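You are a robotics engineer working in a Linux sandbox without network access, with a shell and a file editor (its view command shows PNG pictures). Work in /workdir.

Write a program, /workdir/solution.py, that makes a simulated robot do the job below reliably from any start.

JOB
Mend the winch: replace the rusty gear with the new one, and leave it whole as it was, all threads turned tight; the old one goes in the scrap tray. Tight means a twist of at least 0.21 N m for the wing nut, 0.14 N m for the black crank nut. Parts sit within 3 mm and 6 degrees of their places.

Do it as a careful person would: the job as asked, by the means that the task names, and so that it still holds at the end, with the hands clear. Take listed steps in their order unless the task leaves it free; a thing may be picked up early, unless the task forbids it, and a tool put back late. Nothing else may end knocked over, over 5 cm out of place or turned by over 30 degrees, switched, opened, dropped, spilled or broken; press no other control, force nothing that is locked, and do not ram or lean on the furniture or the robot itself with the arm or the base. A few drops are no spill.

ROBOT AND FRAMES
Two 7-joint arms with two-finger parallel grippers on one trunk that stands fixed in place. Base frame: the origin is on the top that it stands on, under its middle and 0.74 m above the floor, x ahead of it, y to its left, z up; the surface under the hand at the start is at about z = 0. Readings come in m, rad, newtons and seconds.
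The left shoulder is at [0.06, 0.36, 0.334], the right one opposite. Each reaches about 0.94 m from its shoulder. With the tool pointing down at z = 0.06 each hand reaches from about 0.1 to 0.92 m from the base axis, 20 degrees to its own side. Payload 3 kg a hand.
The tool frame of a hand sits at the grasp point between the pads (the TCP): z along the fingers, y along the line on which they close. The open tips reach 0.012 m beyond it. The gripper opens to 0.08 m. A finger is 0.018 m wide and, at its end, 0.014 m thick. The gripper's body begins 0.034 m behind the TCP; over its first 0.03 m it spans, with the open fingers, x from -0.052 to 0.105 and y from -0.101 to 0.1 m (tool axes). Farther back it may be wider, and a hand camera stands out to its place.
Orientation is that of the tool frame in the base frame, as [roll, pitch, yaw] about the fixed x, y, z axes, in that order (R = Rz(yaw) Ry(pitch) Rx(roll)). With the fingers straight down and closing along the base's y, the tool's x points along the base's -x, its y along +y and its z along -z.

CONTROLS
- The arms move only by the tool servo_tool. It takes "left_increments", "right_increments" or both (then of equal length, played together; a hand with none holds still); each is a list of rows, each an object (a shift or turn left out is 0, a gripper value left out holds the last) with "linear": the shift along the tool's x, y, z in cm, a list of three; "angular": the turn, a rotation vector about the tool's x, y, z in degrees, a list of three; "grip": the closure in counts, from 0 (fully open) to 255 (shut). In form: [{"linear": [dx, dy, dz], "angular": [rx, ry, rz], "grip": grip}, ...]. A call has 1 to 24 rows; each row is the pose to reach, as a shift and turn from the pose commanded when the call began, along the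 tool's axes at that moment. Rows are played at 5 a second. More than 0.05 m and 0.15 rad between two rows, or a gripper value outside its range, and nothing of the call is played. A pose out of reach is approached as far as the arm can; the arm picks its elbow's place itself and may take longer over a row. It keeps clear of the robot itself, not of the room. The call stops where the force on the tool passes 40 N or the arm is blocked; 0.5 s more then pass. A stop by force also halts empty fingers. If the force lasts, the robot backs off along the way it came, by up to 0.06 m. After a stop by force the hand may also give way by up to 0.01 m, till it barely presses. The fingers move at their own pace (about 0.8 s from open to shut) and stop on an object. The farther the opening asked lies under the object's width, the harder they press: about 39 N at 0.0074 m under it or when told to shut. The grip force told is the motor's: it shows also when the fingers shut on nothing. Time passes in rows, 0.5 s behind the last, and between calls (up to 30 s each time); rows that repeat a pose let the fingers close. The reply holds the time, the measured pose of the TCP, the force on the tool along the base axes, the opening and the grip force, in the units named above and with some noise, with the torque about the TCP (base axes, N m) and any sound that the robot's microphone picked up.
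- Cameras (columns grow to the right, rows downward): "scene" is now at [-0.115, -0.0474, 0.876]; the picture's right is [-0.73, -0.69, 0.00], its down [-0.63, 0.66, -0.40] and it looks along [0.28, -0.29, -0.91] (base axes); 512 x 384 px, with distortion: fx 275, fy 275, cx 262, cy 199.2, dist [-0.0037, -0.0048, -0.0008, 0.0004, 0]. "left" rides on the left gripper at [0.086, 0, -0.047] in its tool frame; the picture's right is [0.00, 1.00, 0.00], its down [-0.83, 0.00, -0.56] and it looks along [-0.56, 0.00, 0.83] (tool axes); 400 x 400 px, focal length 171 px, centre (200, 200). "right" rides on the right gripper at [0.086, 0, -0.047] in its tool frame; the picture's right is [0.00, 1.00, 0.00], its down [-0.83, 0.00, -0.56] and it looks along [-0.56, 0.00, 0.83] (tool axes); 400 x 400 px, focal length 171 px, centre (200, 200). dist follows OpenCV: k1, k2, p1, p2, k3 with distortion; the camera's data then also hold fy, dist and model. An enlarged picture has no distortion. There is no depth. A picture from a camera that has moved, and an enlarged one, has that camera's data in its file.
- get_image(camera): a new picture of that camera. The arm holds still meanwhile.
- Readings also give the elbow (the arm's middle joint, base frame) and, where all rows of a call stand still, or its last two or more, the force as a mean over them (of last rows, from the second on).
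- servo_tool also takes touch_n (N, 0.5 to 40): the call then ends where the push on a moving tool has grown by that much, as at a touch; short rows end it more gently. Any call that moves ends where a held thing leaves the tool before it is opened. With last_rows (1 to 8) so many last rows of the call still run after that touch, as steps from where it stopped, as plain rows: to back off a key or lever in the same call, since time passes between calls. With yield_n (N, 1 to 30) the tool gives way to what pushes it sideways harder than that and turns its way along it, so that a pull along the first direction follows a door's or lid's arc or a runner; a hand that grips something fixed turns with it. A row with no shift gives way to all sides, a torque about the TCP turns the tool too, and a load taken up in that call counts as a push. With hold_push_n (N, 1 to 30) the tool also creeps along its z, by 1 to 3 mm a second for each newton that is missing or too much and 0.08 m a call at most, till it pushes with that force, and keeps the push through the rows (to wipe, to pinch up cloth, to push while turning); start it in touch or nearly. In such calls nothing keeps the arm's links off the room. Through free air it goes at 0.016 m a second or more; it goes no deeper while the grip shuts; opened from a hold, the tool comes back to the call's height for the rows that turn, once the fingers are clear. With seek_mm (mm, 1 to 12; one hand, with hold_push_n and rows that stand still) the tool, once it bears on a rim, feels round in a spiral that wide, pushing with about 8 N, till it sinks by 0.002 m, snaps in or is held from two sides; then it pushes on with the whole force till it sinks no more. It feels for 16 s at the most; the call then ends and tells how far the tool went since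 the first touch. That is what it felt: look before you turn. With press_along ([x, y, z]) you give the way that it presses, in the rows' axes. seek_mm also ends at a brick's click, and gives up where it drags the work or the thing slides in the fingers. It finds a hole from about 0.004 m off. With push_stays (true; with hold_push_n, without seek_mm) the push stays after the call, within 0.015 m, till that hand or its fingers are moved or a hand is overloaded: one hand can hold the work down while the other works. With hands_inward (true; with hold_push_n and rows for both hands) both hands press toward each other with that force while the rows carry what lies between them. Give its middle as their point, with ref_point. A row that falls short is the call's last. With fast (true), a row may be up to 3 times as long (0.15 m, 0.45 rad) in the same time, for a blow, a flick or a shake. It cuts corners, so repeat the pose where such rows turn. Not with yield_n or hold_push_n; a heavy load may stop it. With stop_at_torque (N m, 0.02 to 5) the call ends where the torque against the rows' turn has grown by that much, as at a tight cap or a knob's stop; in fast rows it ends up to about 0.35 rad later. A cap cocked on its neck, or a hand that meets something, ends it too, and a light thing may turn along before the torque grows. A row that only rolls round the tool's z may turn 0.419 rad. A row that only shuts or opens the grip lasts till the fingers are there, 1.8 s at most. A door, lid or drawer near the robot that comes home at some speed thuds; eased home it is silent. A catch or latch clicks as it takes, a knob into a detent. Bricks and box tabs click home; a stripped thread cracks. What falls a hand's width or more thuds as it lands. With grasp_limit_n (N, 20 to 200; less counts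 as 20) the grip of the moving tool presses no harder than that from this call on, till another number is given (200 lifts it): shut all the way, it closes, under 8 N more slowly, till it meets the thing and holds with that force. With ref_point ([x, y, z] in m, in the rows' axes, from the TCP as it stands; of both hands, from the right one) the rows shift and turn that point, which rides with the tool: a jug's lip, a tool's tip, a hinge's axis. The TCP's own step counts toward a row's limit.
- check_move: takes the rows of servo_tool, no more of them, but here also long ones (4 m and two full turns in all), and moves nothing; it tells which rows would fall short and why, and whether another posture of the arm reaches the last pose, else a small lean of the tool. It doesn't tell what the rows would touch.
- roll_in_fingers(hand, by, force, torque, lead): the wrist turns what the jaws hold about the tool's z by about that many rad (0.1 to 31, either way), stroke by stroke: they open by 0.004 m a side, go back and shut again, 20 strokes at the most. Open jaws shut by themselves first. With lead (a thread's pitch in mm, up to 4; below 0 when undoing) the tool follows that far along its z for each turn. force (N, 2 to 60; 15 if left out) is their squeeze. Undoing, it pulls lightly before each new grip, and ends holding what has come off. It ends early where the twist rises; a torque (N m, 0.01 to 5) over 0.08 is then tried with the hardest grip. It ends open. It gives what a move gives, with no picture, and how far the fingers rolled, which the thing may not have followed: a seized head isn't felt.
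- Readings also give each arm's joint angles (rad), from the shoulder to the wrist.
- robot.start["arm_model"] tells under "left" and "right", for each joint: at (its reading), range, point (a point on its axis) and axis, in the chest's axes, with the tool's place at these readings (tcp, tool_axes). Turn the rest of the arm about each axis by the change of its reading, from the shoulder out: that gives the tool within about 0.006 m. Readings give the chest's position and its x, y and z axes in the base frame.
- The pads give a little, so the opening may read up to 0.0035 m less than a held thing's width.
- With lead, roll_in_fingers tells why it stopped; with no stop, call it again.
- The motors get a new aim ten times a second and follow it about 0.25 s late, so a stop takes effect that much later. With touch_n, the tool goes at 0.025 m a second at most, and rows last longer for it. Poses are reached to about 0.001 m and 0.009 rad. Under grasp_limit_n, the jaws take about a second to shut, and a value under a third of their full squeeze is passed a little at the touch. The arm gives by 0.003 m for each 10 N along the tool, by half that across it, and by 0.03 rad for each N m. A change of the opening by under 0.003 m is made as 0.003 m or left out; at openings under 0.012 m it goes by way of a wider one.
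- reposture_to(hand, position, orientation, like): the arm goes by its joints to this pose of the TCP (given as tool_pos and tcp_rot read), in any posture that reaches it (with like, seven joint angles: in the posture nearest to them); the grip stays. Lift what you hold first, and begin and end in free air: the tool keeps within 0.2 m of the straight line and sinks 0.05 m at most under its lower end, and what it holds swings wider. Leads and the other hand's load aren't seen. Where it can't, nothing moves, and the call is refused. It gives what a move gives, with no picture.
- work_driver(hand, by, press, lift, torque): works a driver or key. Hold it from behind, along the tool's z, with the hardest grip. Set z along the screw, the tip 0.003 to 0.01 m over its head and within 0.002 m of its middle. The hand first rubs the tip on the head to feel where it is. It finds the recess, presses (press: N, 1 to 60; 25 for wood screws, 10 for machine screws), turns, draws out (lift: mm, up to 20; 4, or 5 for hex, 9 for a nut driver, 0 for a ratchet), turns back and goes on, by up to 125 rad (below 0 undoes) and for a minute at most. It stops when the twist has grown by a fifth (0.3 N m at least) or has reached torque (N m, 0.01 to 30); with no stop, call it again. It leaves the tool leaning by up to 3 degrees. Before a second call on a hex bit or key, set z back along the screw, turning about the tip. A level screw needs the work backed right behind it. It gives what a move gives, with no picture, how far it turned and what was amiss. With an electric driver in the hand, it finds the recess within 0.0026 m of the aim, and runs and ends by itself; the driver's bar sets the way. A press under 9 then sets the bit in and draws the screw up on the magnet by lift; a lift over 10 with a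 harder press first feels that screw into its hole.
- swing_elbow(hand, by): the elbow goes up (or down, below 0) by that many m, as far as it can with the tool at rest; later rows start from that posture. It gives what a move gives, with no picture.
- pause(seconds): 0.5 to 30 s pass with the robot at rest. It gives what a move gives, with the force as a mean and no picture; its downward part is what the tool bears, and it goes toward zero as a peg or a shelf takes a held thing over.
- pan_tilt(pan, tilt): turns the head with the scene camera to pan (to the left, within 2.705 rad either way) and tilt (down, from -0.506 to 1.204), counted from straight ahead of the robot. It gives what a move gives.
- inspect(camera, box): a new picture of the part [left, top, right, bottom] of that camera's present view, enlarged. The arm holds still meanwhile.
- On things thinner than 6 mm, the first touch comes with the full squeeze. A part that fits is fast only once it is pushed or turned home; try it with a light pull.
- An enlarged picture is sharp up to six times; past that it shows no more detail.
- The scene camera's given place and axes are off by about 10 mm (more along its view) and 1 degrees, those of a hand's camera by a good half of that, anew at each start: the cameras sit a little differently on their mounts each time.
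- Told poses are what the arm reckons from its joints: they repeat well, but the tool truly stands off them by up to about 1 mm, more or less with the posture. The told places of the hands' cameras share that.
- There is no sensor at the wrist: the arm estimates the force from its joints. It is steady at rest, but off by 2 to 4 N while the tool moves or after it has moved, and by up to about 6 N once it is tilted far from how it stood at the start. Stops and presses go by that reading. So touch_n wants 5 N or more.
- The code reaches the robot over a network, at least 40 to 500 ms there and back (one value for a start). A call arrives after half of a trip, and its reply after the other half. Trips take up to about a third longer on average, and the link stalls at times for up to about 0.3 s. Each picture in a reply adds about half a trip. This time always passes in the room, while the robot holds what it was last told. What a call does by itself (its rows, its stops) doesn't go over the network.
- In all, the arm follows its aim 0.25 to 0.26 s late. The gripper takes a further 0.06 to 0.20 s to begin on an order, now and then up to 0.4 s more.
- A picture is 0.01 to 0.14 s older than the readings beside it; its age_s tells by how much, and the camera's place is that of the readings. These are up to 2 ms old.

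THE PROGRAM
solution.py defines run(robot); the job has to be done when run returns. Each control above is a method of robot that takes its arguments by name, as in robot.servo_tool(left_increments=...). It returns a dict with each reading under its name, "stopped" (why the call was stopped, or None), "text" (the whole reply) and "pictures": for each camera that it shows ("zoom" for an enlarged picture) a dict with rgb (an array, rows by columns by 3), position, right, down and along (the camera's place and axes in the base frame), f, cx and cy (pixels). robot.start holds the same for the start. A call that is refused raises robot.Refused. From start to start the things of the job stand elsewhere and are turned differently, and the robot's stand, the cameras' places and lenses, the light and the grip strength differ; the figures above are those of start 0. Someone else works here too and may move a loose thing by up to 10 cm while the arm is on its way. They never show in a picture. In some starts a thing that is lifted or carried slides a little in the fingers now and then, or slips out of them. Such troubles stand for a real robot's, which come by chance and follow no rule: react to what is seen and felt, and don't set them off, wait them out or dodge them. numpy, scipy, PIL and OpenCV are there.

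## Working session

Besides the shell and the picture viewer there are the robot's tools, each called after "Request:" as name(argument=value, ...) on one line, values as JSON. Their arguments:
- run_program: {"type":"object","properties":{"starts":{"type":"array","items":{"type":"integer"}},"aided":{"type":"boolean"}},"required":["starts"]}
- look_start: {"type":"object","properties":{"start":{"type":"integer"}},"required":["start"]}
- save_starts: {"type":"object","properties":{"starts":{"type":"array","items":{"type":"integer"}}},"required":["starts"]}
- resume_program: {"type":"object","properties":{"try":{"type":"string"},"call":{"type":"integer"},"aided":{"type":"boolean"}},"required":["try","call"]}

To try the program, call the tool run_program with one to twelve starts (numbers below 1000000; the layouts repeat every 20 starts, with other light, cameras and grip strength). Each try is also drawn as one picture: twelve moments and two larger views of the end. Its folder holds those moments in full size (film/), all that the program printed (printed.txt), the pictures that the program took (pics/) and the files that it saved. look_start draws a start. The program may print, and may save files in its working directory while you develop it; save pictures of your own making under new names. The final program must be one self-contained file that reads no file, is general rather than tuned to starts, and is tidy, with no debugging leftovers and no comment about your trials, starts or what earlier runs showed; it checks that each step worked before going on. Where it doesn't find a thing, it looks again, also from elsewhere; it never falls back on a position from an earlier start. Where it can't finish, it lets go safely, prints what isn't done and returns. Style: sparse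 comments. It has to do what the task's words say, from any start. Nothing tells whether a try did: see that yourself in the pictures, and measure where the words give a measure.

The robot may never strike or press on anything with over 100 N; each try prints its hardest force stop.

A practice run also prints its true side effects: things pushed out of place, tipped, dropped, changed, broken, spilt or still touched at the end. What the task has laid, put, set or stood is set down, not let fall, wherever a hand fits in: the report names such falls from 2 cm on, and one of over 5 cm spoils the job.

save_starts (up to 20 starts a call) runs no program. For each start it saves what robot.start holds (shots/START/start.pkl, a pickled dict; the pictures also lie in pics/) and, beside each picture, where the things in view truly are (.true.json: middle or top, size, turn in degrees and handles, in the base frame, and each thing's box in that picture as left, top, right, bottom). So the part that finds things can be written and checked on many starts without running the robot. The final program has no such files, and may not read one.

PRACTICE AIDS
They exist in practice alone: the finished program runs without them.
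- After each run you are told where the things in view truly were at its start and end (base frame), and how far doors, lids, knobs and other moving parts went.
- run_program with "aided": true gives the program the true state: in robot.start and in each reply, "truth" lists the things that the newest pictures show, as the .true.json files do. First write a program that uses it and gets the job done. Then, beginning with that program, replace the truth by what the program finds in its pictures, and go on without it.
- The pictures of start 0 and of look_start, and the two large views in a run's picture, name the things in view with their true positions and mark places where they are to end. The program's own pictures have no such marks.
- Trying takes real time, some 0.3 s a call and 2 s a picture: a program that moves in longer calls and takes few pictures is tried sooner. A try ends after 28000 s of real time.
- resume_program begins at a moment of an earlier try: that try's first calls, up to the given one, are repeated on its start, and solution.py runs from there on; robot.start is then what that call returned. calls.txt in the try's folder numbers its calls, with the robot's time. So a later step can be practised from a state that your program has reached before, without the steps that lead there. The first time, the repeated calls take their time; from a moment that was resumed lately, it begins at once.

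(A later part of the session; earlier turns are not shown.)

```bash
cd /workdir; cat src/60_eyes.py src/70_hands.py
```

```text
class Eyes:
    """Keeps track of where the things are."""

    def __init__(self, robot):
        self.robot, self.bench = robot, Bench()
        self.arms = [Arm(robot, side) for side in ('right', 'left')]
        self.old, self.new = gear('rusty gear', 'rust'), gear('new gear', 'gold')
        self.plate, self.crank, self.knob = cover_plate(), crank(), black_nut()
        self.wings = [wing_nut(-STUD), wing_nut(STUD)]
        self.stack = [self.plate, *self.wings, self.crank, self.knob]
        self.winch = Winch([self.old] + self.stack)
        self.tray = Thing('scrap tray', tray_shape(), 'red', PI)

    def where(self, thing):
        return self.winch.pose @ self.winch.fitted[thing] if thing in self.winch.fitted else thing.pose

    def loose(self, *apart):
        held = [arm.held for arm in self.arms]
        return [thing for thing in [self.winch, self.tray, self.old, self.new] + self.stack
                if thing.pose is not None and thing not in [*self.winch.fitted, *held, *apart]]

    def heights(self, *apart, margin=0.015):
        return self.bench.heights([(thing.shape, thing.pose) for thing in self.loose(*apart)], margin)

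    def spot(self, views, thing, areas, span, step):
        """Looks for a thing on the bench at each patch of its colour."""
        z = thing.shape.corners()[:, 2].max() / 2.5
        tried, best = [], 0.2
        for p, _ in sorted((blob for view in views for blob in blobs(view, thing.colour, z, *areas)), key=lambda blob: -blob[1]):
            near = sorted((view for view in views if view.inside(view.project(p), 10)), key=lambda view: -view.scale(p))[:3]
            if near and all(norm(p - other) > span for other in tried):
                tried.append(p)
                poses = turned(level(p - z * Z), np.arange(0, thing.period, 0.1))
                T, quality = match(near, thing.shape, poses, grid(span, step), step, ON_BENCH)
                share = np.mean([colour_share(view, thing.colour, thing.shape, T) for view in near])
                if quality * min(share, 0.5) > best and quality > 0.4:
                    thing.pose, thing.lost, best = T, False, quality * min(share, 0.5)

    def survey(self):
        """Looks along the bench with both hands, maps it, and finds the winch, the new gear and the tray."""
        for arm in self.arms:
            arm.rise(HIGH)
            arm.move(arm.home, 0.01)
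        views = []
        for arm in self.arms:
            own = []
            for station, yaw in ((arm.home, -1.0), (arm.station(0.36, 0.8), PI / 2)):
                arm.move(hand(station[:3, 3], arm.sign * yaw), 0.01)
                own.append(arm.look())
            sight_fingers(own + [View(self.robot.start['pictures'][arm.side], arm.mount, self.robot.start[arm.side + '_width'])])
            for view in own:
                self.bench.learn(view)
            for outward in (0.5, 0.8):
                station = arm.station(0.35, -outward)
                if self.bench.bare[self.bench.distance(station[:3, 3] - 0.13 * arm.sign * Y) < 0.05].mean() > 0.8:
                    arm.home = station
            arm.move(hand(arm.home[:3, 3], arm.sign * 1.3), 0.01)
            views += own + [arm.look()]
            self.bench.learn(views[-1])
            arm.move(arm.home, 0.01)
            arm.straighten()
        self.spot(views, self.winch, (0.004, 0.03), 0.06, 0.005)
        self.spot(views, self.new, (0.0004, 0.004), 0.02, 0.002)
        self.spot(views, self.tray, (0.005, 0.03), 0.04, 0.004)
        for thing in (self.winch, self.new, self.tray):
            if thing.pose is None:
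                raise Stuck('the %s is nowhere to be seen' % thing.name)
            self.bench.bare |= self.bench.footprint(thing.corners(), 0.02)

    def around(self, thing):
        """The shapes that may hide a thing."""
        held = [(arm.held.shape, arm.at @ arm.held.in_hand) for arm in self.arms if arm.held not in (None, thing)]
        return [(other.shape, other.pose) for other in self.loose(thing)] + held

    def trace(self, view, thing):
        """Refines the pose of a thing on the bench."""
        for span, reach, step in ((0.04 if thing is self.winch else 0.5, 0.008, 0.001), (0.5 if thing is self.winch else PI, 0.03, 0.002)):
            poses = turned(thing.pose, thing.turns(span, 3 * step))
            T, quality = match([view], thing.shape, poses, grid(reach, step), step, ON_BENCH, self.around(thing))
            if quality > 0.5:
                thing.pose = level(T[:3, 3] * [1, 1, 0], heading(T))
                return
        thing.lost = True
        raise Setback('the %s is not where it was' % thing.name)

    def trace_fitted(self, view, part):
        """Refines the turn of a part on the winch; tells how well it is seen there."""
        seat = self.winch.fitted[part]
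        self.winch.give_up(part)
        for span in (0.1, PI):
            poses = turned(self.winch.pose @ seat, part.turns(span))
            T, quality = match([view], part.shape, poses, grid(0.001, 0.001, (Z,)), 0.001, ON_PIN, self.around(part))
            if quality > 0.6:
                break
        self.winch.take(part, level(seat[:3, 3], heading(T) - heading(self.winch.pose)) if quality > 0.4 else seat)
        return quality

    def trace_held(self, arm, view):
        """Refines how the held part sits in the fingers; tells how well it is seen there."""
        part, axes, others = arm.held, arm.at[:3, :3], self.around(arm.held)
        T = fit([view], part.shape, arm.at @ part.in_hand, IN_HAND, others, axes=axes, reaches=(3, 2, 1.5))
        quality = support([view], part.shape, T, others)
        if quality < 0.65:
            poses = [arm.at @ pose(R=turn(tilt * Y)) @ part.in_hand for tilt in np.linspace(-0.6, 0.6, 25)]
            slid, better = match([view], part.shape, poses, grid(0.012, 0.001, axes.T[::2] * [[0.5], [1]]), 0.001, SLID, others, axes)
            if better > quality + 0.1:
                T, quality = slid, better
        if quality > 0.35:
            part.in_hand = inverse(arm.at) @ T
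        return quality

    def sight(self, arm, thing):
        """A close look at a thing that is about to be touched."""
        fitted = thing in self.winch.fitted
        whole = self.winch if fitted else thing
        view = arm.look(whole.corners(), 0.025)
        self.trace(view, whole)
        if fitted:
            self.trace_fitted(view, thing)

    def find(self, arm, thing):
        raise Stuck('the %s is lost' % thing.name)


TILTS = 0, 0.35, -0.35, 0.6, -0.6
OVER = 0.135  # empty fingers pass over the loose parts, wherever they are


class Hands(Eyes):
    """Moves the hands and carries things."""

    def route(self, arm, start, end, field, points):
        """A way that stays low but clears everything; it ends over end if that isn't clear."""
        poses = arm.line(start, end)
        z = poses[:, 2, 3]
        needed = np.maximum(z + self.bench.overlap(field, poses, points) + 0.01, min(z[0], z[-1]))
        needed[[0, -1]] = np.maximum(needed[[0, -1]], z[[0, -1]])
        steps = np.linalg.norm(np.diff(poses[:, :2, 3], axis=0), axis=1) + 0.1 * abs(np.diff(arm.wrist(poses))) + 0.002
        along = np.r_[0, np.cumsum(steps)]
        poses[:, 2, 3] = (needed - abs(along[:, None] - along)).max(1)
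        return poses

    def load(self, part, in_hand, width):
        """Points of the hand and of what it holds, in the tool's axes."""
        return np.concatenate([BODY, fingertips(width)] + ([apply(in_hand, part.outline())] if part else []))

    def go(self, arm, target, width=None, within=0.003):
        if not arm.held:
            arm.rise(min(OVER, target[2, 3]))
        points = self.load(arm.held, arm.held and arm.held.in_hand, max(width or 0, arm.width))
        poses = self.route(arm, arm.goal, target, self.heights(), points)
        arm.rise(poses[0, 2, 3])
        arm.run_through(poses, within, width=width)

    def make_way(self, *arms):
        """Sends the other arms to their places of rest."""
        for arm in self.arms:
            if arm not in arms and arm.miss(arm.home) > 0.02:
                self.go(arm, arm.home, within=0.01)
                arm.straighten()

    def travel(self, arm, target, width=None):
        self.make_way(arm)
        self.go(arm, target, width)

    def choose(self, part, places, costs, arms, tilts=(0,), apart=()):
        """The easiest arm, hold and place to carry a part to, or None."""
        holder = [arm for arm in self.arms if arm.held is part]
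        source = holder[0].goal @ part.in_hand if holder else self.where(part)
        field, options = self.heights(part, *apart), []
        for hold in [inverse(part.in_hand)] if holder else part.holds(tilts):
            points = self.load(part, inverse(hold), part.opening)
            start, ends = source @ hold, places @ hold
            blocked = 0 if holder or part in self.winch.fitted else max(0, self.bench.overlap(field, start[None], BODY)[0])
            crowded = self.bench.overlap(field, ends, points).clip(0)
            for arm in holder or arms:
                strain = arm.strain(ends) + (0 if holder else arm.strain(start))
                total = costs + 3 * strain + 10 * (blocked + crowded) + 0.2 * lean(hold @ FLIP)
                total += 0.02 * (abs(arm.wrist(start)) + abs(arm.wrist(ends)))
                options += [(total[k], strain[k], arm, hold, places[k]) for k in total.argsort()[:2] if blocked + crowded[k] < 0.003]
        for _, strain, arm, hold, place in sorted(options, key=lambda option: option[0])[:25]:
            if strain < 0.005 or strain < 0.2 and self.feasible(arm, part, source, hold, place):
                return arm, hold, place
        return None

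    def feasible(self, arm, part, source, hold, place):
        self.make_way(arm)
        start, end = source @ hold, place @ hold
        first = self.route(arm, arm.goal, start, self.heights(), self.load(None, None, part.opening))
        second = self.route(arm, start, end, self.heights(part), self.load(part, inverse(hold), part.width))
        return arm.reaches([*first[::5], start, *second[::5], end, moved(end, 0.04 * Z)])

    def spots(self, part, arms):
        """Places on the bench within easy reach of these arms, and what it costs to use each."""
        cells = self.bench.cells[::4, ::4]
        distance = np.linalg.norm(cells - self.where(part)[:3, 3] * [1, 1, 0], axis=-1)
        crowding = sum(arm.crowding(cells) for arm in arms)
        near_tray = np.maximum(0.21 - np.linalg.norm(cells - self.tray.pose[:3, 3], axis=-1), 0)
        free = (self.heights(part, margin=0.04)[::4, ::4] < 0) & (crowding < 0.01)
        cost = (distance + 10 * crowding + 2 * near_tray)[free]
        best = cost.argsort()[:250]
        return np.array([level(p, k * PI / 6) for p in cells[free][best] for k in range(12)]), np.repeat(cost[best], 12)

    def nearest_hold(self, part, hold, wanted):
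        """The same hold on a part that was seen anew, turned by the part's symmetry toward the wanted pose."""
        off = hand_yaw(wanted) - hand_yaw(self.where(part) @ hold)
        return level(0 * Z, off - (wrap(off, part.period) if part.period else 0)) @ hold

    def grasp(self, arm, part, hold):
        """Takes a part in the fingers after a look at it; gives the hold that it used."""
        wanted = self.where(part) @ hold
        self.travel(arm, moved(wanted, max(0.03, OVER - wanted[2, 3]) * Z), part.opening)
        while True:
            self.sight(arm, part)
            hold = self.nearest_hold(part, hold, wanted)
            target = self.where(part) @ hold
            gap = (arm.goal - target)[2, 3]
            arm.move(moved(target, gap * Z))
            if gap < 0.06:
                break
            arm.move(moved(target, 0.025 * Z))
        if arm.lower(target, 8) > 0.002:
            raise Setback('the fingers came down on something beside the %s' % part.name)
        arm.jaws(0)
        if not part.least_width < arm.width < part.width + 0.003:
            raise Setback('the fingers missed the %s' % part.name)
        off = inverse(arm.at) @ target
        part.in_hand = pose(off[:3, 3] * [1, 0, 1], turn(turn_vector(off[:3, :3]) * Y)) @ inverse(hold)
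        return hold

    def lift(self, arm, part):
        """Draws a grasped part straight up until it is clear."""
        arm.held = part
        if part in self.winch.fitted:
            part.pose = self.where(part)
            self.winch.give_up(part)
        depth = self.bench.overlap(self.heights(margin=0.01), arm.goal[None], apply(part.in_hand, part.outline()))[0]
        if not arm.pull(max(depth, 0) + 0.012, 12):
            raise Setback('the %s is stuck' % part.name)

    def set_down(self, arm, place):
        part = arm.held
        self.travel(arm, moved(place, 0.015 * Z) @ inverse(part.in_hand))
        self.trace_held(arm, arm.look(apply(arm.at @ part.in_hand, part.shape.corners()), 0.02))
        target = place @ inverse(part.in_hand)
        arm.move(moved(target, (arm.goal @ part.in_hand - place)[2, 3] * Z))
        if (arm.goal - target)[2, 3] > 0.03:
            arm.move(moved(target, 0.02 * Z))
        if arm.lower(moved(target, -0.005 * Z)) > 0.012:
            raise Setback('the %s met something before it stood' % part.name)
        self.release(arm, part)
        part.pose = level(part.pose[:3, 3] * [1, 1, 0], heading(part.pose))

    def release(self, arm, part):
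        arm.let_go(part.opening)
        arm.rise(arm.goal[2, 3] + 0.03)

    def take_up(self, part, plan):
        """Lifts a part as planned, unless it is in the hand; gives the place, as the hold now needs it."""
        arm, hold, place = plan
        if arm.held is not part:
            place = place @ hold @ inverse(self.grasp(arm, part, hold))
            self.lift(arm, part)
        return place

    def park(self, part, arms, users, tilts=(0,)):
        """Carries a part with one of the arms to a free place that the users reach."""
        plan = self.choose(part, *self.spots(part, users), arms, tilts)
        if not plan:
            raise Stuck('there is no way to put the %s aside' % part.name)
        self.set_down(plan[0], self.take_up(part, plan))
```

```bash
cd /workdir; cat src/80_job.py; cat dev/log.py dev/st.py dev/show.sh dev/build.sh
```

```text
class Job(Hands):
    def __init__(self, robot):
        super().__init__(robot)
        self.arm = None  # the arm that works on the winch
        self.origin = None  # where the winch stood, while it stands elsewhere

    def slide_winch(self, places, costs):
        """Slides the whole winch over the bench to the cheapest of the places that has a clear way."""
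        winch, field = self.winch, self.heights(self.winch)
        foot, start = winch.outline()[::6], winch.pose
        places, costs = places[costs.argsort()[:60]], np.sort(costs)[:60]
        clear = [self.bench.overlap(field, self.sweep(start, place), foot).max() <= max(0.002, self.bench.overlap(field, start[None], foot)[0])
                 for place in places]
        plan = any(clear) and self.choose(winch, places[clear], costs[clear], self.arms)
        if not plan:
            raise Stuck('the winch cannot be moved to where it is needed')
        arm, hold, place = plan
        hold = self.grasp(arm, winch, hold)
        if self.origin is None:
            self.origin = winch.pose
        arm.held = winch
        arm.follow(self.sweep(winch.pose, place) @ hold, 0.01, 0.05)
        arm.goal = arm.at
        self.release(arm, winch)
        self.sight(arm, winch)
        if norm((winch.pose - place)[:2, 3]) > 0.015:
            raise Setback('the winch did not follow the hand')

    def sweep(self, start, end):
        angle = wrap(heading(end) - heading(start))
        return np.array([pose(start[:3, 3] + t * (end - start)[:3, 3], turn(t * angle * Z) @ start[:3, :3]) for t in np.linspace(0, 1, 9)])

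    def make_room(self):
        """Chooses the arm for the work; a winch that stands too near the robot is slid clear of it."""
        now = self.winch.pose
        pins = np.array([[-STUD, 0, 0], [STUD, 0, 0], [SPINDLE, 0, 0]])
        swept = np.concatenate([pin + 0.11 * circle(16) + 0.105 * Z for pin in pins])

        def awkward(arm, places):
            crowding = arm.crowding(pins @ places[:, :3, :3].transpose(0, 2, 1) + places[:, None, :3, 3]).max(1)
            return crowding + self.bench.overlap(self.heights(self.winch, margin=0.005), places, swept).clip(0)

        def errands(arm):
            return sum(0.01 * (arm.crowding(thing.pose[:3, 3]) > 0.01) for thing in (self.new, self.tray))

        self.arm = min(self.arms, key=lambda arm: awkward(arm, now[None])[0] + errands(arm))
        if awkward(self.arm, now[None])[0] > 0.015:
            shifts = grid(0.25, 0.0125)
            places = np.array([moved(T, shift) for T in turned(now, (0, -0.35, 0.35)) for shift in shifts])
            costs = np.min([20 * awkward(arm, places) + errands(arm) for arm in self.arms], 0)
            costs += np.tile(np.linalg.norm(shifts, axis=1), 3) + np.repeat([0, 0.08, 0.08], len(shifts))
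            costs += 20 * self.bench.overlap(self.heights(self.winch, margin=0.025), places, self.winch.outline()[::6]).clip(0)
            self.slide_winch(places, costs)
            self.arm = min(self.arms, key=lambda arm: awkward(arm, self.winch.pose[None])[0] + errands(arm))

    def put_back(self):
        if self.origin is not None:
            self.slide_winch(self.origin[None], np.zeros(1))
            self.origin = None

    def calibrate(self):
        """Fits the camera's mount and the winch to two close pictures."""
        arm, winch, views = self.arm, self.winch, []
        for wrist in (-1.2, 1.2):
            self.travel(arm, arm.over(winch.pose[:3, 3] + 0.15 * Z, wrist), 0.04)
            views.append(arm.look(np.r_[winch.corners(), apply(arm.at, fingertips(arm.width))]))
        self.trace(views[-1], winch)
        T = fit(views, winch.shape, winch.pose, np.full(6, 0.01), mount=arm.mount)
        arm.mount.error[:3] += T[2, 3] * arm.mount.told[2, :3]
        winch.pose = level(T[:3, 3] * [1, 1, 0], heading(T))
        for part in [self.crank] + self.wings:
            self.trace_fitted(views[-1], part)
        self.crank.seat = winch.fitted[self.crank]

    def on_axis(self, nut, wrist, height):
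        """The tool's pose on a nut that stands that high over its seat."""
        return self.arm.over(apply(self.winch.pose @ nut.seat, nut.grip + height * Z), wrist)

    def stroke(self, nut):
        """The wrist's ends of a half turn; a wing nut's lie so that the fingers open clear of the spindle."""
        middle = wrap(self.arm.wrist(self.winch.pose @ hand(nut.seat[:3, 3], PI / 2)), PI) if nut.period else 0
        return np.clip(middle, -0.8, 0.8) + np.array([-PI / 2, PI / 2])

    def spiral(self, nut, start, end, swing=0.4, lift=0.0):
        """Poses that turn the hand about the nut's axis and follow its thread."""
        wrists = np.linspace(start, end, 1 + max(1, math.ceil(abs(end - start) / swing)))[1:]
        return [self.on_axis(nut, wrist, nut.height(wrist - start) + lift) for wrist in wrists]

    def note(self, nut, angle):
        nut.undone += angle
        self.winch.take(nut, level(nut.seat[:3, 3] + nut.height() * Z, hand_yaw(self.arm.at) - heading(self.winch.pose)))

    def comes_off(self):
        """Tells by a light pull whether the nut in the fingers is free."""
        arm = self.arm
        start, z = arm.goal, arm.at[2, 3]
        for height in (0.003, 0.005):
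            arm.play([moved(start, (z - start[2, 3] + height) * Z)] * 2)
            if arm.at[2, 3] - z < height - 0.002:
                arm.play([start])
                return False
        return True

    def regrip(self, nut, start, end):
        """Lets the nut go, turns back and takes it again."""
        arm = self.arm
        here, there = (self.on_axis(nut, wrist, nut.height()) for wrist in (start, end))
        back = [self.on_axis(nut, wrist, nut.height() + nut.hop) for wrist in np.linspace(start, end, 9)]
        stopped = arm.play([here, here] + back + [there] * 3, {1: nut.opening, 13: 0})
        if stopped or not nut.least_width < arm.width < nut.width + 0.003:
            raise Setback('the fingers missed the %s' % nut.name)

    def grasp_nut(self, nut, wrist):
        """Takes a nut on its thread with the wrist as near to that angle as it goes; gives the angle."""
        arm = self.arm
        angles = [arm.wrist(self.where(nut) @ hold) for hold in nut.holds()]
        best = np.argmin([abs(angle - wrist) + 10 * (abs(angle) > 2.45) for angle in angles])
        self.grasp(arm, nut, nut.holds()[best])
        return arm.wrist(arm.at)

    def unscrew(self, nut):
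        arm, (low, high) = self.arm, self.stroke(nut)
        wrist = self.grasp_nut(nut, low)
        while nut.undone < 2 * THREAD:
            if arm.play(self.spiral(nut, wrist, high)):
                raise Setback('the hand was stopped on the %s' % nut.name)
            self.note(nut, high - wrist)
            if nut.undone > 0.85 * THREAD and self.comes_off():
                nut.in_hand = inverse(hand(nut.grip, 0))
                return self.lift(arm, nut)
            self.regrip(nut, high, low)
            wrist = low
        raise Stuck('the %s does not come off' % nut.name)

    def take_off(self, part):
        if isinstance(part, Nut) and part in self.winch.fitted:
            self.unscrew(part)
        if part in self.winch.fitted or self.arm.held:
            self.park(part, [self.arm], [self.arm])

    def scrap(self):
        """Takes the rusty gear to the tray, by way of the bench if one hand can't do it."""
        old, tray = self.old, self.tray
        shifts = grid(0.03, 0.015) * [1.5, 1, 1]
        places = np.array([tray.pose @ level(shift + 0.004 * Z, yaw) for shift in shifts for yaw in np.arange(12) * PI / 6])
        costs = np.repeat(np.linalg.norm(shifts, axis=1), 12)
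        plan = None
        if old in self.winch.fitted:
            plan = self.choose(old, places, costs, [self.arm], apart=[tray])
            if not plan:
                self.park(old, [self.arm], self.arms)
        plan = plan or self.choose(old, places, costs, self.arms, TILTS, [tray])
        if not plan:
            raise Stuck('no hand reaches the scrap tray')
        self.set_down(plan[0], self.take_up(old, plan))

    def fetch(self, part, seats):
        """Picks a part up and carries it over the one of these seats that suits the wrist best."""
        arm = self.arm
        places = np.array([self.winch.pose @ seat for seat in seats])
        plan = self.choose(part, places, np.zeros(len(places)), [arm], apart=[self.winch])
        if not plan:
            self.park(part, self.arms, self.arms, TILTS)
            raise Setback('the %s is hard to reach' % part.name)
        place = self.take_up(part, plan)
        self.travel(arm, place @ inverse(part.in_hand))
        return inverse(self.winch.pose) @ place

    def align(self, part, seat, height):
        """Brings the held part that high over its seat, by pictures that show both."""
        arm, winch = self.arm, self.winch
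        for _ in range(3):
            view = arm.look(np.r_[apply(arm.at @ part.in_hand, part.shape.corners()), winch.corners()])
            if self.trace_held(arm, view) < 0.4:
                raise Setback('the %s sits badly in the fingers' % part.name)
            self.trace(view, winch)
            target = winch.pose @ moved(seat, height * Z) @ inverse(part.in_hand)
            if arm.miss(target) < 0.002:
                return
            arm.goal = arm.at
            arm.move(moved(target, max((arm.goal - target)[2, 3], 0) * Z))
            arm.move(target)

    def put_on(self, part):
        arm, winch = self.arm, self.winch
        seat = level(part.seat[:3, 3], heading(self.crank.seat) if part in (self.crank, self.new) else 0)
        seat = self.fetch(part, turned(seat, np.arange(0, 6, part.period)))
        self.align(part, seat, PIN_TOP + 0.005 - seat[2, 3])
        short = arm.lower(winch.pose @ moved(seat, -0.004 * Z) @ inverse(part.in_hand)) - 0.004
        if short > 0.002:
            raise Stuck('the %s does not go home (%.4f)' % (part.name, short))
        self.release(arm, part)
        winch.take(part, seat)

    def start_thread(self, nut):
        """Sets a nut on its thread and gives it the first half turn."""
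        arm, (low, high) = self.arm, self.stroke(nut)
        nut.undone = THREAD
        self.fetch(nut, turned(nut.seat, np.arange(0, 6, nut.period or PI / 6)))
        hold = hand(nut.grip, hand_yaw(inverse(nut.in_hand)))
        self.travel(arm, self.on_axis(nut, high, 0))
        self.align(nut, inverse(self.winch.pose) @ self.on_axis(nut, high, 0) @ inverse(hold), nut.height() + 0.008)
        skew = inverse(nut.in_hand @ hold)
        lift = arm.lower(self.on_axis(nut, high, 0) @ skew, 5) - nut.height() - 0.001
        arm.play([T @ skew for T in self.spiral(nut, high, high, 1, lift) + self.spiral(nut, high, low, 0.2, lift)])
        if self.comes_off():
            raise Stuck('the %s did not catch the thread' % nut.name)
        arm.held = None
        self.note(nut, low - high)
        self.regrip(nut, low, high)
        return high

    def twist(self, nut):
        """How hard the fingers twist the nut: the change of the wrist's reading as they let go."""
        arm = self.arm
        arm.rest()
        loaded = arm.twist
        arm.jaws(nut.width + 0.005)
        arm.rest()
        return loaded - arm.twist

    def screw_on(self, nut):
        arm, (low, high) = self.arm, self.stroke(nut)
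        wrist = self.grasp_nut(nut, high) if nut in self.winch.fitted else self.start_thread(nut)
        limit = 1.4 * nut.tight
        while nut.undone > -THREAD / 2:
            if nut.undone > 0.5:
                poses = self.spiral(nut, wrist, max(low, wrist - nut.undone + 0.3))
            else:
                poses = self.spiral(nut, wrist, low, 0.05)[:24]
            stopped = arm.play(poses, stop_at_torque=limit)
            self.note(nut, arm.wrist(arm.goal) - wrist)
            wrist = arm.wrist(arm.goal)
            if stopped:
                twist = self.twist(nut)
                print(nut.name, 'twist %.2f at %.0f' % (twist, math.degrees(nut.undone)))
                if twist > 1.4 * nut.tight:
                    return arm.rise(arm.goal[2, 3] + 0.03)
                arm.jaws(0)
                limit += 0.05
            if wrist < low + 0.1:
                self.regrip(nut, wrist, wrist + PI)
                wrist += PI
        raise Stuck('the %s does not get tight' % nut.name)

    def steps(self):
        steps = [(self.survey,), (self.make_room,), (self.calibrate,)]
        steps += [(self.take_off, part) for part in self.stack[::-1]] + [(self.scrap,)]
        steps += [(self.screw_on if isinstance(part, Nut) else self.put_on, part) for part in [self.new] + self.stack]
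        return steps + [(self.put_back,), (self.make_way,)]

    def recover(self):
        for arm in self.arms:
            arm.goal = arm.at
            if not arm.held and arm.at[2, 3] < OVER:
                arm.jaws(arm.width + 0.006)
                arm.rise(OVER)
        for thing in self.loose():
            if thing.lost:
                self.find(self.arm, thing)

    def do(self, step, *parts):
        for attempt in range(3):
            try:
                if attempt:
                    self.recover()
                return step(*parts)
            except Setback as trouble:
                print(trouble)
        raise Stuck('too many setbacks')


def run(robot):
    job = Job(robot)
    try:
        for step in job.steps():
            job.do(*step)
    except Stuck as trouble:
        print('Not done:', trouble)


# ---- development tail: logging and checkpoints ----
import pickle as _pickle, os as _os, traceback as _tb, time as _time
np.set_printoptions(precision=2, suppress=True, linewidth=220)
RESUME = None


class _Log:
    f = None
    calls = 0
    truth = {}
    pic = 0


def log(*a):
    if _Log.f is None:
        _Log.f = open('log.txt', 'w')
    print(*a, file=_Log.f, flush=True)


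_print = print


def print(*a, **k):
    if 'file' not in k:
        log('!!', *a)
    _print(*a, **k)


def _pp(T):
    return '[%.1f %.1f %.1f] yaw %.1f lean %.1f' % (*(T[:3, 3] * 1000), math.degrees(heading(T)), math.degrees(lean(T)))


class _Proxy:
    def __init__(self, robot):
        self._r, self.start, self.Refused = robot, robot.start, robot.Refused

    def __getattr__(self, name):
        def call(**kw):
            r = getattr(self._r, name)(**kw)
            _Log.calls += 1
            side = 'left' if 'left_increments' in kw or kw.get('hand') == 'left' or kw.get('camera') == 'left' else 'right' if name != 'pause' else _Log.side
            _Log.side = side
            opts = {k: (len(v) if k.endswith('increments') else round(v, 3) if isinstance(v, float) else v) for k, v in kw.items()}
            s = '  #%d %s %s' % (_Log.calls, name, ' '.join('%s=%s' % (k[:5], v) for k, v in opts.items()))
            if name == 'check_move':
                s += ' ' + r['text'][:160]
            elif side + '_tool_pos' in r and name not in ('inspect', 'get_image'):
                T = pose(r[side + '_tool_pos'], Rotation.from_euler('xyz', r[side + '_tcp_rot']).as_matrix())
                q = r[side + '_joint angles']
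                s += ' t%.0f %s f%s tq %.2f w %.1f q3 %.2f q7 %.2f' % (r['clock'], _pp(T @ FLIP), np.array(r[side + '_ft_force']).round(0), r[side + '_wrist_torque'][2], r[side + '_width'] * 1000, q[2], q[6])
                if r['stopped']:
                    s += ' STOP ' + r['stopped'].replace('the force on the tool changed by as much as was asked', 'touch').replace("the commanded pose now lies on the row's line, as far along as the tool got", 'line').replace('stopped in ', '')[:150]
                s += ''.join(' | ' + l for l in r['text'].split('\n') if not l.startswith(('left', 'right', 'chest', 'head', 'clock', 'stopped', 'truth', 'stops so far')) and l.strip())[:200]
            log(s)
            seen = {}
            for t in r.get('truth', []):
                if 'centre' in t and any(k in t['name'] for k in ('winch', 'gear', 'nut', 'tray')):
                    seen.setdefault(t['name'], []).append(t)
            for n, ts in seen.items():
                now = ' & '.join('%s y%s t%s z%s' % (t['centre'], t['yaw'], t['tilt'], t['foot_top_z'][0]) for t in ts)
                if now != _Log.truth.get(n) and (name != 'servo_tool' or r['stopped'] or _Log.every):
                    _Log.truth[n] = now
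                    log('        T', n, now)
            return r
        return call


_Log.every, _Log.side = False, 'right'
_match = match


def match(views, shape, poses, *a, **k):
    t = _time.time()
    T, q = _match(views, shape, poses, *a, **k)
    log('     match n%d %s q %.2f (%.1fs)' % (len(shape.edges), _pp(T), q, _time.time() - t))
    return T, q


def _trace(cls, name):
    inner = getattr(cls, name)

    def outer(self, *a, **k):
        log('   >', name, *[x.name if isinstance(x, Thing) else x.side if isinstance(x, Arm) else '%.4f' % x if isinstance(x, float) else '' for x in a])
        before = name == 'trace_held' and a[0].held.in_hand
        r = inner(self, *a, **k)
        if name == 'trace_held':
            h = inverse(a[0].held.in_hand) @ FLIP
            d = a[0].held.in_hand @ inverse(before)
            log('     hold', _pp(h), 'q %.2f' % r, 'change', d[:3, 3] * 1000, np.degrees(turn_vector(d[:3, :3])), 'world', _pp(a[0].at @ a[0].held.in_hand))
        if name == 'twist':
            log('     twist %.2f' % r)
        if name == 'choose':
            log('     plan', r and (r[0].side, _pp(r[1] @ FLIP), _pp(r[2])))
        return r
    setattr(cls, name, outer)


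for _n in 'choose grasp lift set_down trace_held trace_fitted align slide_winch park find recover seat_home twist start_thread swing_crank erect'.split():
    if hasattr(Job, _n):
        _trace(Job, _n)
_do = Job.do


def _state(job):
    import copy
    robot = job.robot
    job.robot = job.arms[0].robot = job.arms[1].robot = None
    mod = __import__('sys').modules
    try:
        return _dump(job)
    finally:
        job.robot = job.arms[0].robot = job.arms[1].robot = robot


class _P(_pickle.Pickler):
    def persistent_id(self, o):
        if isinstance(o, type) and globals().get(o.__name__) is o and o.__name__ in ('Job', 'Arm', 'Mount', 'Bench', 'Shape', 'Thing', 'Part', 'Nut', 'Winch'):
            return o.__name__


class _U(_pickle.Unpickler):
    def persistent_load(self, n):
        return globals()[n]


def _dump(o):
    import io, zlib
    b = io.BytesIO()
    _P(b).dump(o)
    return zlib.compress(b.getvalue())


def _logged_do(self, step, *parts):
    _Log.step += 1
    if _Log.step <= _Log.skip:
        return
    log('== step', _Log.step, step.__name__, *[p.name for p in parts], 'after call', _Log.calls)
    open('job%02d.bin' % _Log.step, 'wb').write(_state(self))
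    return _do(self, step, *parts)


Job.do = _logged_do
_Log.step = _Log.skip = 0
_run, _init = run, Job.__init__


def _resumed_init(self, robot):
    import io, zlib
    self.__dict__.update(_U(io.BytesIO(zlib.decompress(RESUME[0]))).load().__dict__)
    self.robot = self.arms[0].robot = self.arms[1].robot = robot
    _Log.skip, _Log.calls = RESUME[1] - 1, RESUME[2]


def run(robot):
    if RESUME:
        Job.__init__ = _resumed_init
    try:
        _run(_Proxy(robot))
    except Exception:
        log(_tb.format_exc())
        print(_tb.format_exc()[-600:])
    print('steps', _Log.step)
import glob,json,sys,os,pickle,zlib,io
for _f in sorted(glob.glob('/workdir/src/*.py')):
    exec(compile(open(_f).read(),_f,'exec'),globals())
np.set_printoptions(precision=4,suppress=True,linewidth=200)
class _U(pickle.Unpickler):
    def persistent_load(self,n): return globals()[n]
def state(run,n):
    return _U(io.BytesIO(zlib.decompress(open('/workdir/runs/%s/job%02d.bin'%(run,n),'rb').read()))).load()
def loadpic(f):
    f=f.replace('.png','').replace('.json','')
    if not f.startswith('/'): f='/workdir/runs/'+f
    p=json.load(open(f+'.json')); p={k:(np.array(v) if isinstance(v,list) else v) for k,v in p.items()}
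    p['rgb']=cv2.imread(f+'.png')[:,:,::-1].copy(); p['name']=f
    return p
def sheet(ims,cols,out='/tmp/m.png'):
    h=max(i.shape[0] for i in ims); w=max(i.shape[1] for i in ims)
    M=np.zeros((h*((len(ims)+cols-1)//cols),w*cols,3),np.uint8)
    for k,i in enumerate(ims): M[(k//cols)*h:(k//cols)*h+i.shape[0],(k%cols)*w:(k%cols)*w+i.shape[1]]=i
    cv2.imwrite(out,M[:,:,::-1])
def draw(v,items,sc=2,col=(0,255,0)):
    im=cv2.resize(v.rgb,None,fx=sc,fy=sc,interpolation=cv2.INTER_CUBIC)
    im=(255*(im/255.)**0.7).astype(np.uint8)
    for k,(s,T) in enumerate(items):
        _,uv,n=v.visible(s,T,[o for j,o in enumerate(items) if j!=k])
        for u in uv: cv2.circle(im,(int((u[0]*sc-.5)*16),int((u[1]*sc-.5)*16)),16,col,-1,cv2.LINE_AA,4)
    return im
def pp(T): return '[%.1f %.1f %.1f] yaw %.1f lean %.1f' % (*(T[:3, 3] * 1000), math.degrees(heading(T)), math.degrees(lean(T)))
import re
def pictures(run):
    """call number -> (file, side, width, step)"""
    files=sorted((f for f in glob.glob('/workdir/runs/%s/pics/*.png'%run) if not os.path.basename(f).startswith('000')),key=lambda f:int(os.path.basename(f).split('_')[0]))
    out={}; w={'left':.08,'right':.08}; step=0; calls=[]
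    for l in open('/workdir/runs/%s/log.txt'%run):
        if l.startswith('== step'): step=int(l.split()[2])
        m=re.match(r'  #(\d+) (\w+) (\w+)=(\w+)',l)
        if not m: continue
        if m[2]=='servo_tool':
            x=re.search(r' w ([-\d.]+)',l)
            if x: w[m[3].strip('_')]=float(x[1])/1000
        if m[2] in('inspect','get_image'): calls.append((int(m[1]),m[4],w.get(m[4]),step))
    for f,c in zip(files[len(files)-len(calls):],calls): out[c[0]]=(f,)+c[1:]
    return out
def last_state(run):
    return state(run,int(sorted(glob.glob('/workdir/runs/%s/job*.bin'%run))[-1][-6:-4]))
def getview(run,call,job=None):
    f,side,w,step=pictures(run)[call]; job=job or last_state(run)
    return View(loadpic(f),[a for a in job.arms if a.side==side][0].mount,w)
Shape.roughness=0.00025
def rectify(v,T,a,b,px=0.0001,grid=0.005):
    xs=np.arange(a[0],a[1],px); ys=np.arange(b[0],b[1],px)
    P=np.stack(np.broadcast_arrays(xs[None],ys[:,None],0*xs[None]),-1)
    im=sample(v.rgb,v.project(apply(T,P))); im=(255*(im/255.)**0.6).astype(np.uint8); o=im.copy()
    for k in range(-100,100):
        x=int((k*grid-a[0])/px); y=int((k*grid-b[0])/px)
        cv2.line(o,(x,0),(x,len(ys)),(0,255,0) if k else (255,0,0),1); cv2.line(o,(0,y),(len(xs),y),(0,255,0) if k else (255,0,0),1)
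    im=cv2.addWeighted(im,0.75,o,0.25,0)
    for k in range(-100,100,2):
        x=int((k*grid-a[0])/px); y=int((k*grid-b[0])/px)
        cv2.putText(im,'%g'%round(k*grid*1000),(x,12),0,0.4,(255,255,0)); cv2.putText(im,'%g'%round(k*grid*1000),(0,y),0,0.4,(255,255,0))
    return im
#!/bin/bash
# show.sh run first-step [last-step]: condensed log
awk -v a="$2" -v b="${3:-$2}" '/^== step/{s=$3} s>=a&&s<=b' /workdir/runs/$1/log.txt | sed -e 's/servo_tool //; s/ lean / l/; s/ yaw / y/; s/  */ /g; s/ q3 [-0-9.]*//; s/ (right hand)//; s/ (left hand)//' | cut -c1-${W:-170}
#!/bin/bash
# build.sh [extra files...]: src layers plus extras -> solution.py
cd /workdir; cat src/*.py "$@" > solution.py; python3 -m py_compile solution.py && wc -l solution.py
```

```bash
cd /workdir; ls runs; ls runs/022*; for r in runs/022*; do echo $r; cat $r/printed.txt | tail -12; done; cat /tmp/b.py
```

```text
002_start1
003_start5
004_start5
005_start5
006_start5
007_start5
008_start5
009_start5
010_start5
011_start5
012_start5
013_start5
014_start5
015_start0
015_start1
015_start14
015_start18
015_start2
015_start6
016_start0
017_start14
017_start18
017_start2
017_start8
018_start20
018_start21
018_start23
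018_start24
018_start25
018_start26
018_start27
018_start29
019_start30
019_start31
019_start32
019_start33
019_start35
019_start36
019_start37
019_start39
020_start12
021_start0
021_start10
021_start13
021_start16
021_start18
021_start3
021_start6
021_start7
022_start10
022_start12
022_start16
022_start5
runs/022_start10:
calls.txt
film
film.png
job01.bin
job02.bin
job03.bin
job04.bin
job05.bin
job06.bin
job07.bin
job08.bin
job09.bin
job10.bin
job11.bin
log.txt
pics
printed.txt
solution.py

runs/022_start12:
calls.txt
film
film.png
job01.bin
job02.bin
job03.bin
job04.bin
job05.bin
job06.bin
job07.bin
job08.bin
job09.bin
job10.bin
log.txt
pics
printed.txt
solution.py

runs/022_start16:
calls.txt
film
film.png
job01.bin
job02.bin
job03.bin
job04.bin
job05.bin
job06.bin
job07.bin
job08.bin
job09.bin
job10.bin
log.txt
pics
printed.txt
solution.py

runs/022_start5:
calls.txt
film
film.png
job01.bin
job02.bin
job03.bin
job04.bin
job05.bin
job06.bin
job07.bin
log.txt
pics
printed.txt
solution.py
runs/022_start10
the fingers missed the rusty gear
the new gear sits badly in the fingers
the winch is not where it was
Not done: the winch is lost
steps 11
runs/022_start12
the hand was stopped on the wing nut
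the hand was stopped on the wing nut
the new gear sits badly in the fingers
the new gear sits badly in the fingers
the new gear sits badly in the fingers
Not done: too many setbacks
steps 10
runs/022_start16
Not done: the new gear does not go home (0.0873)
steps 10
runs/022_start5
the wing nut met something before it stood
Not done: there is no way to put the wing nut aside
steps 7
import sys; sys.path.insert(0,'/workdir/dev')
from st import *
from scipy.optimize import least_squares
def align_mount(views, shape, T, mount):
    corners=shape.corners()[::12]
    seen=[]
    for v in views:
        own,q=match([v],shape,turned(T,(-.02,0,.02)),grid(.008,.001),.001,(.01,.01,.01,.03,.03,.2))
        seen.append(v.project(apply(own,corners)))
    tips=[apply(v.tool,fingertips(.04)) for v in views]
    held=[v.project(p) for v,p in zip(views,tips)]
    def res(x):
        mount.error=x[:6]
        P=pose(T[:3,3]+x[6:9],turn(x[9:])@T[:3,:3])
        return np.concatenate([(v.project(apply(P,corners))-s).ravel() for v,s in zip(views,seen)]+[(v.project(p)-h).ravel()*.5 for v,p,h in zip(views,tips,held)])
    x=least_squares(res,np.r_[mount.error,np.zeros(6)],x_scale=1e-3).x
    res(x)
    return pose(T[:3,3]+x[6:9],turn(x[9:])@T[:3,:3])
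for s in (0,6,18,3,7,10,16):
    run='021_start%d'%s
    j=state(run,4); side=j.arm.side; m=j.arm.mount; e_run=m.error.copy()
    e0=[a for a in state(run,3).arms if a.side==side][0].mount.error
    P=pictures(run); vs=[View(loadpic(f),m,w) for c,(f,sd,w,st) in P.items() if st in (3,4)]
    def report(tag,T):
        Ts=[match([v],j.winch.shape,[T],grid(.004,.001),.001,(.01,.01,.01,.0001,.0001,.2))[0] for v in vs]
        d=np.array([x[:3,3]-T[:3,3] for x in Ts])*1000
        print(s,tag,'mount',(m.error*1000).round(1),'z %.1f tilt %.2f'%(T[2,3]*1000,math.degrees(lean(T))),'xy dev',np.linalg.norm(d[:,:2],axis=1).round(1),'z dev',d[:,2].round(1),'fing %.2f'%np.mean([support([v],v.fingers,v.tool) for v in vs]))
    report('run ',j.winch.pose)
    for tag,use in (('all5',range(5)),('0,1 ',(0,1)),('234 ',(2,3,4))):
        m.error=e0.copy(); u=[vs[k] for k in use]
        T=align_mount(u,j.winch.shape,j.winch.pose,m)
        T=fit(u,j.winch.shape,T,np.full(6,.01),mount=m,reaches=(3,2,1.5,1.5))
        report(tag,T)
```

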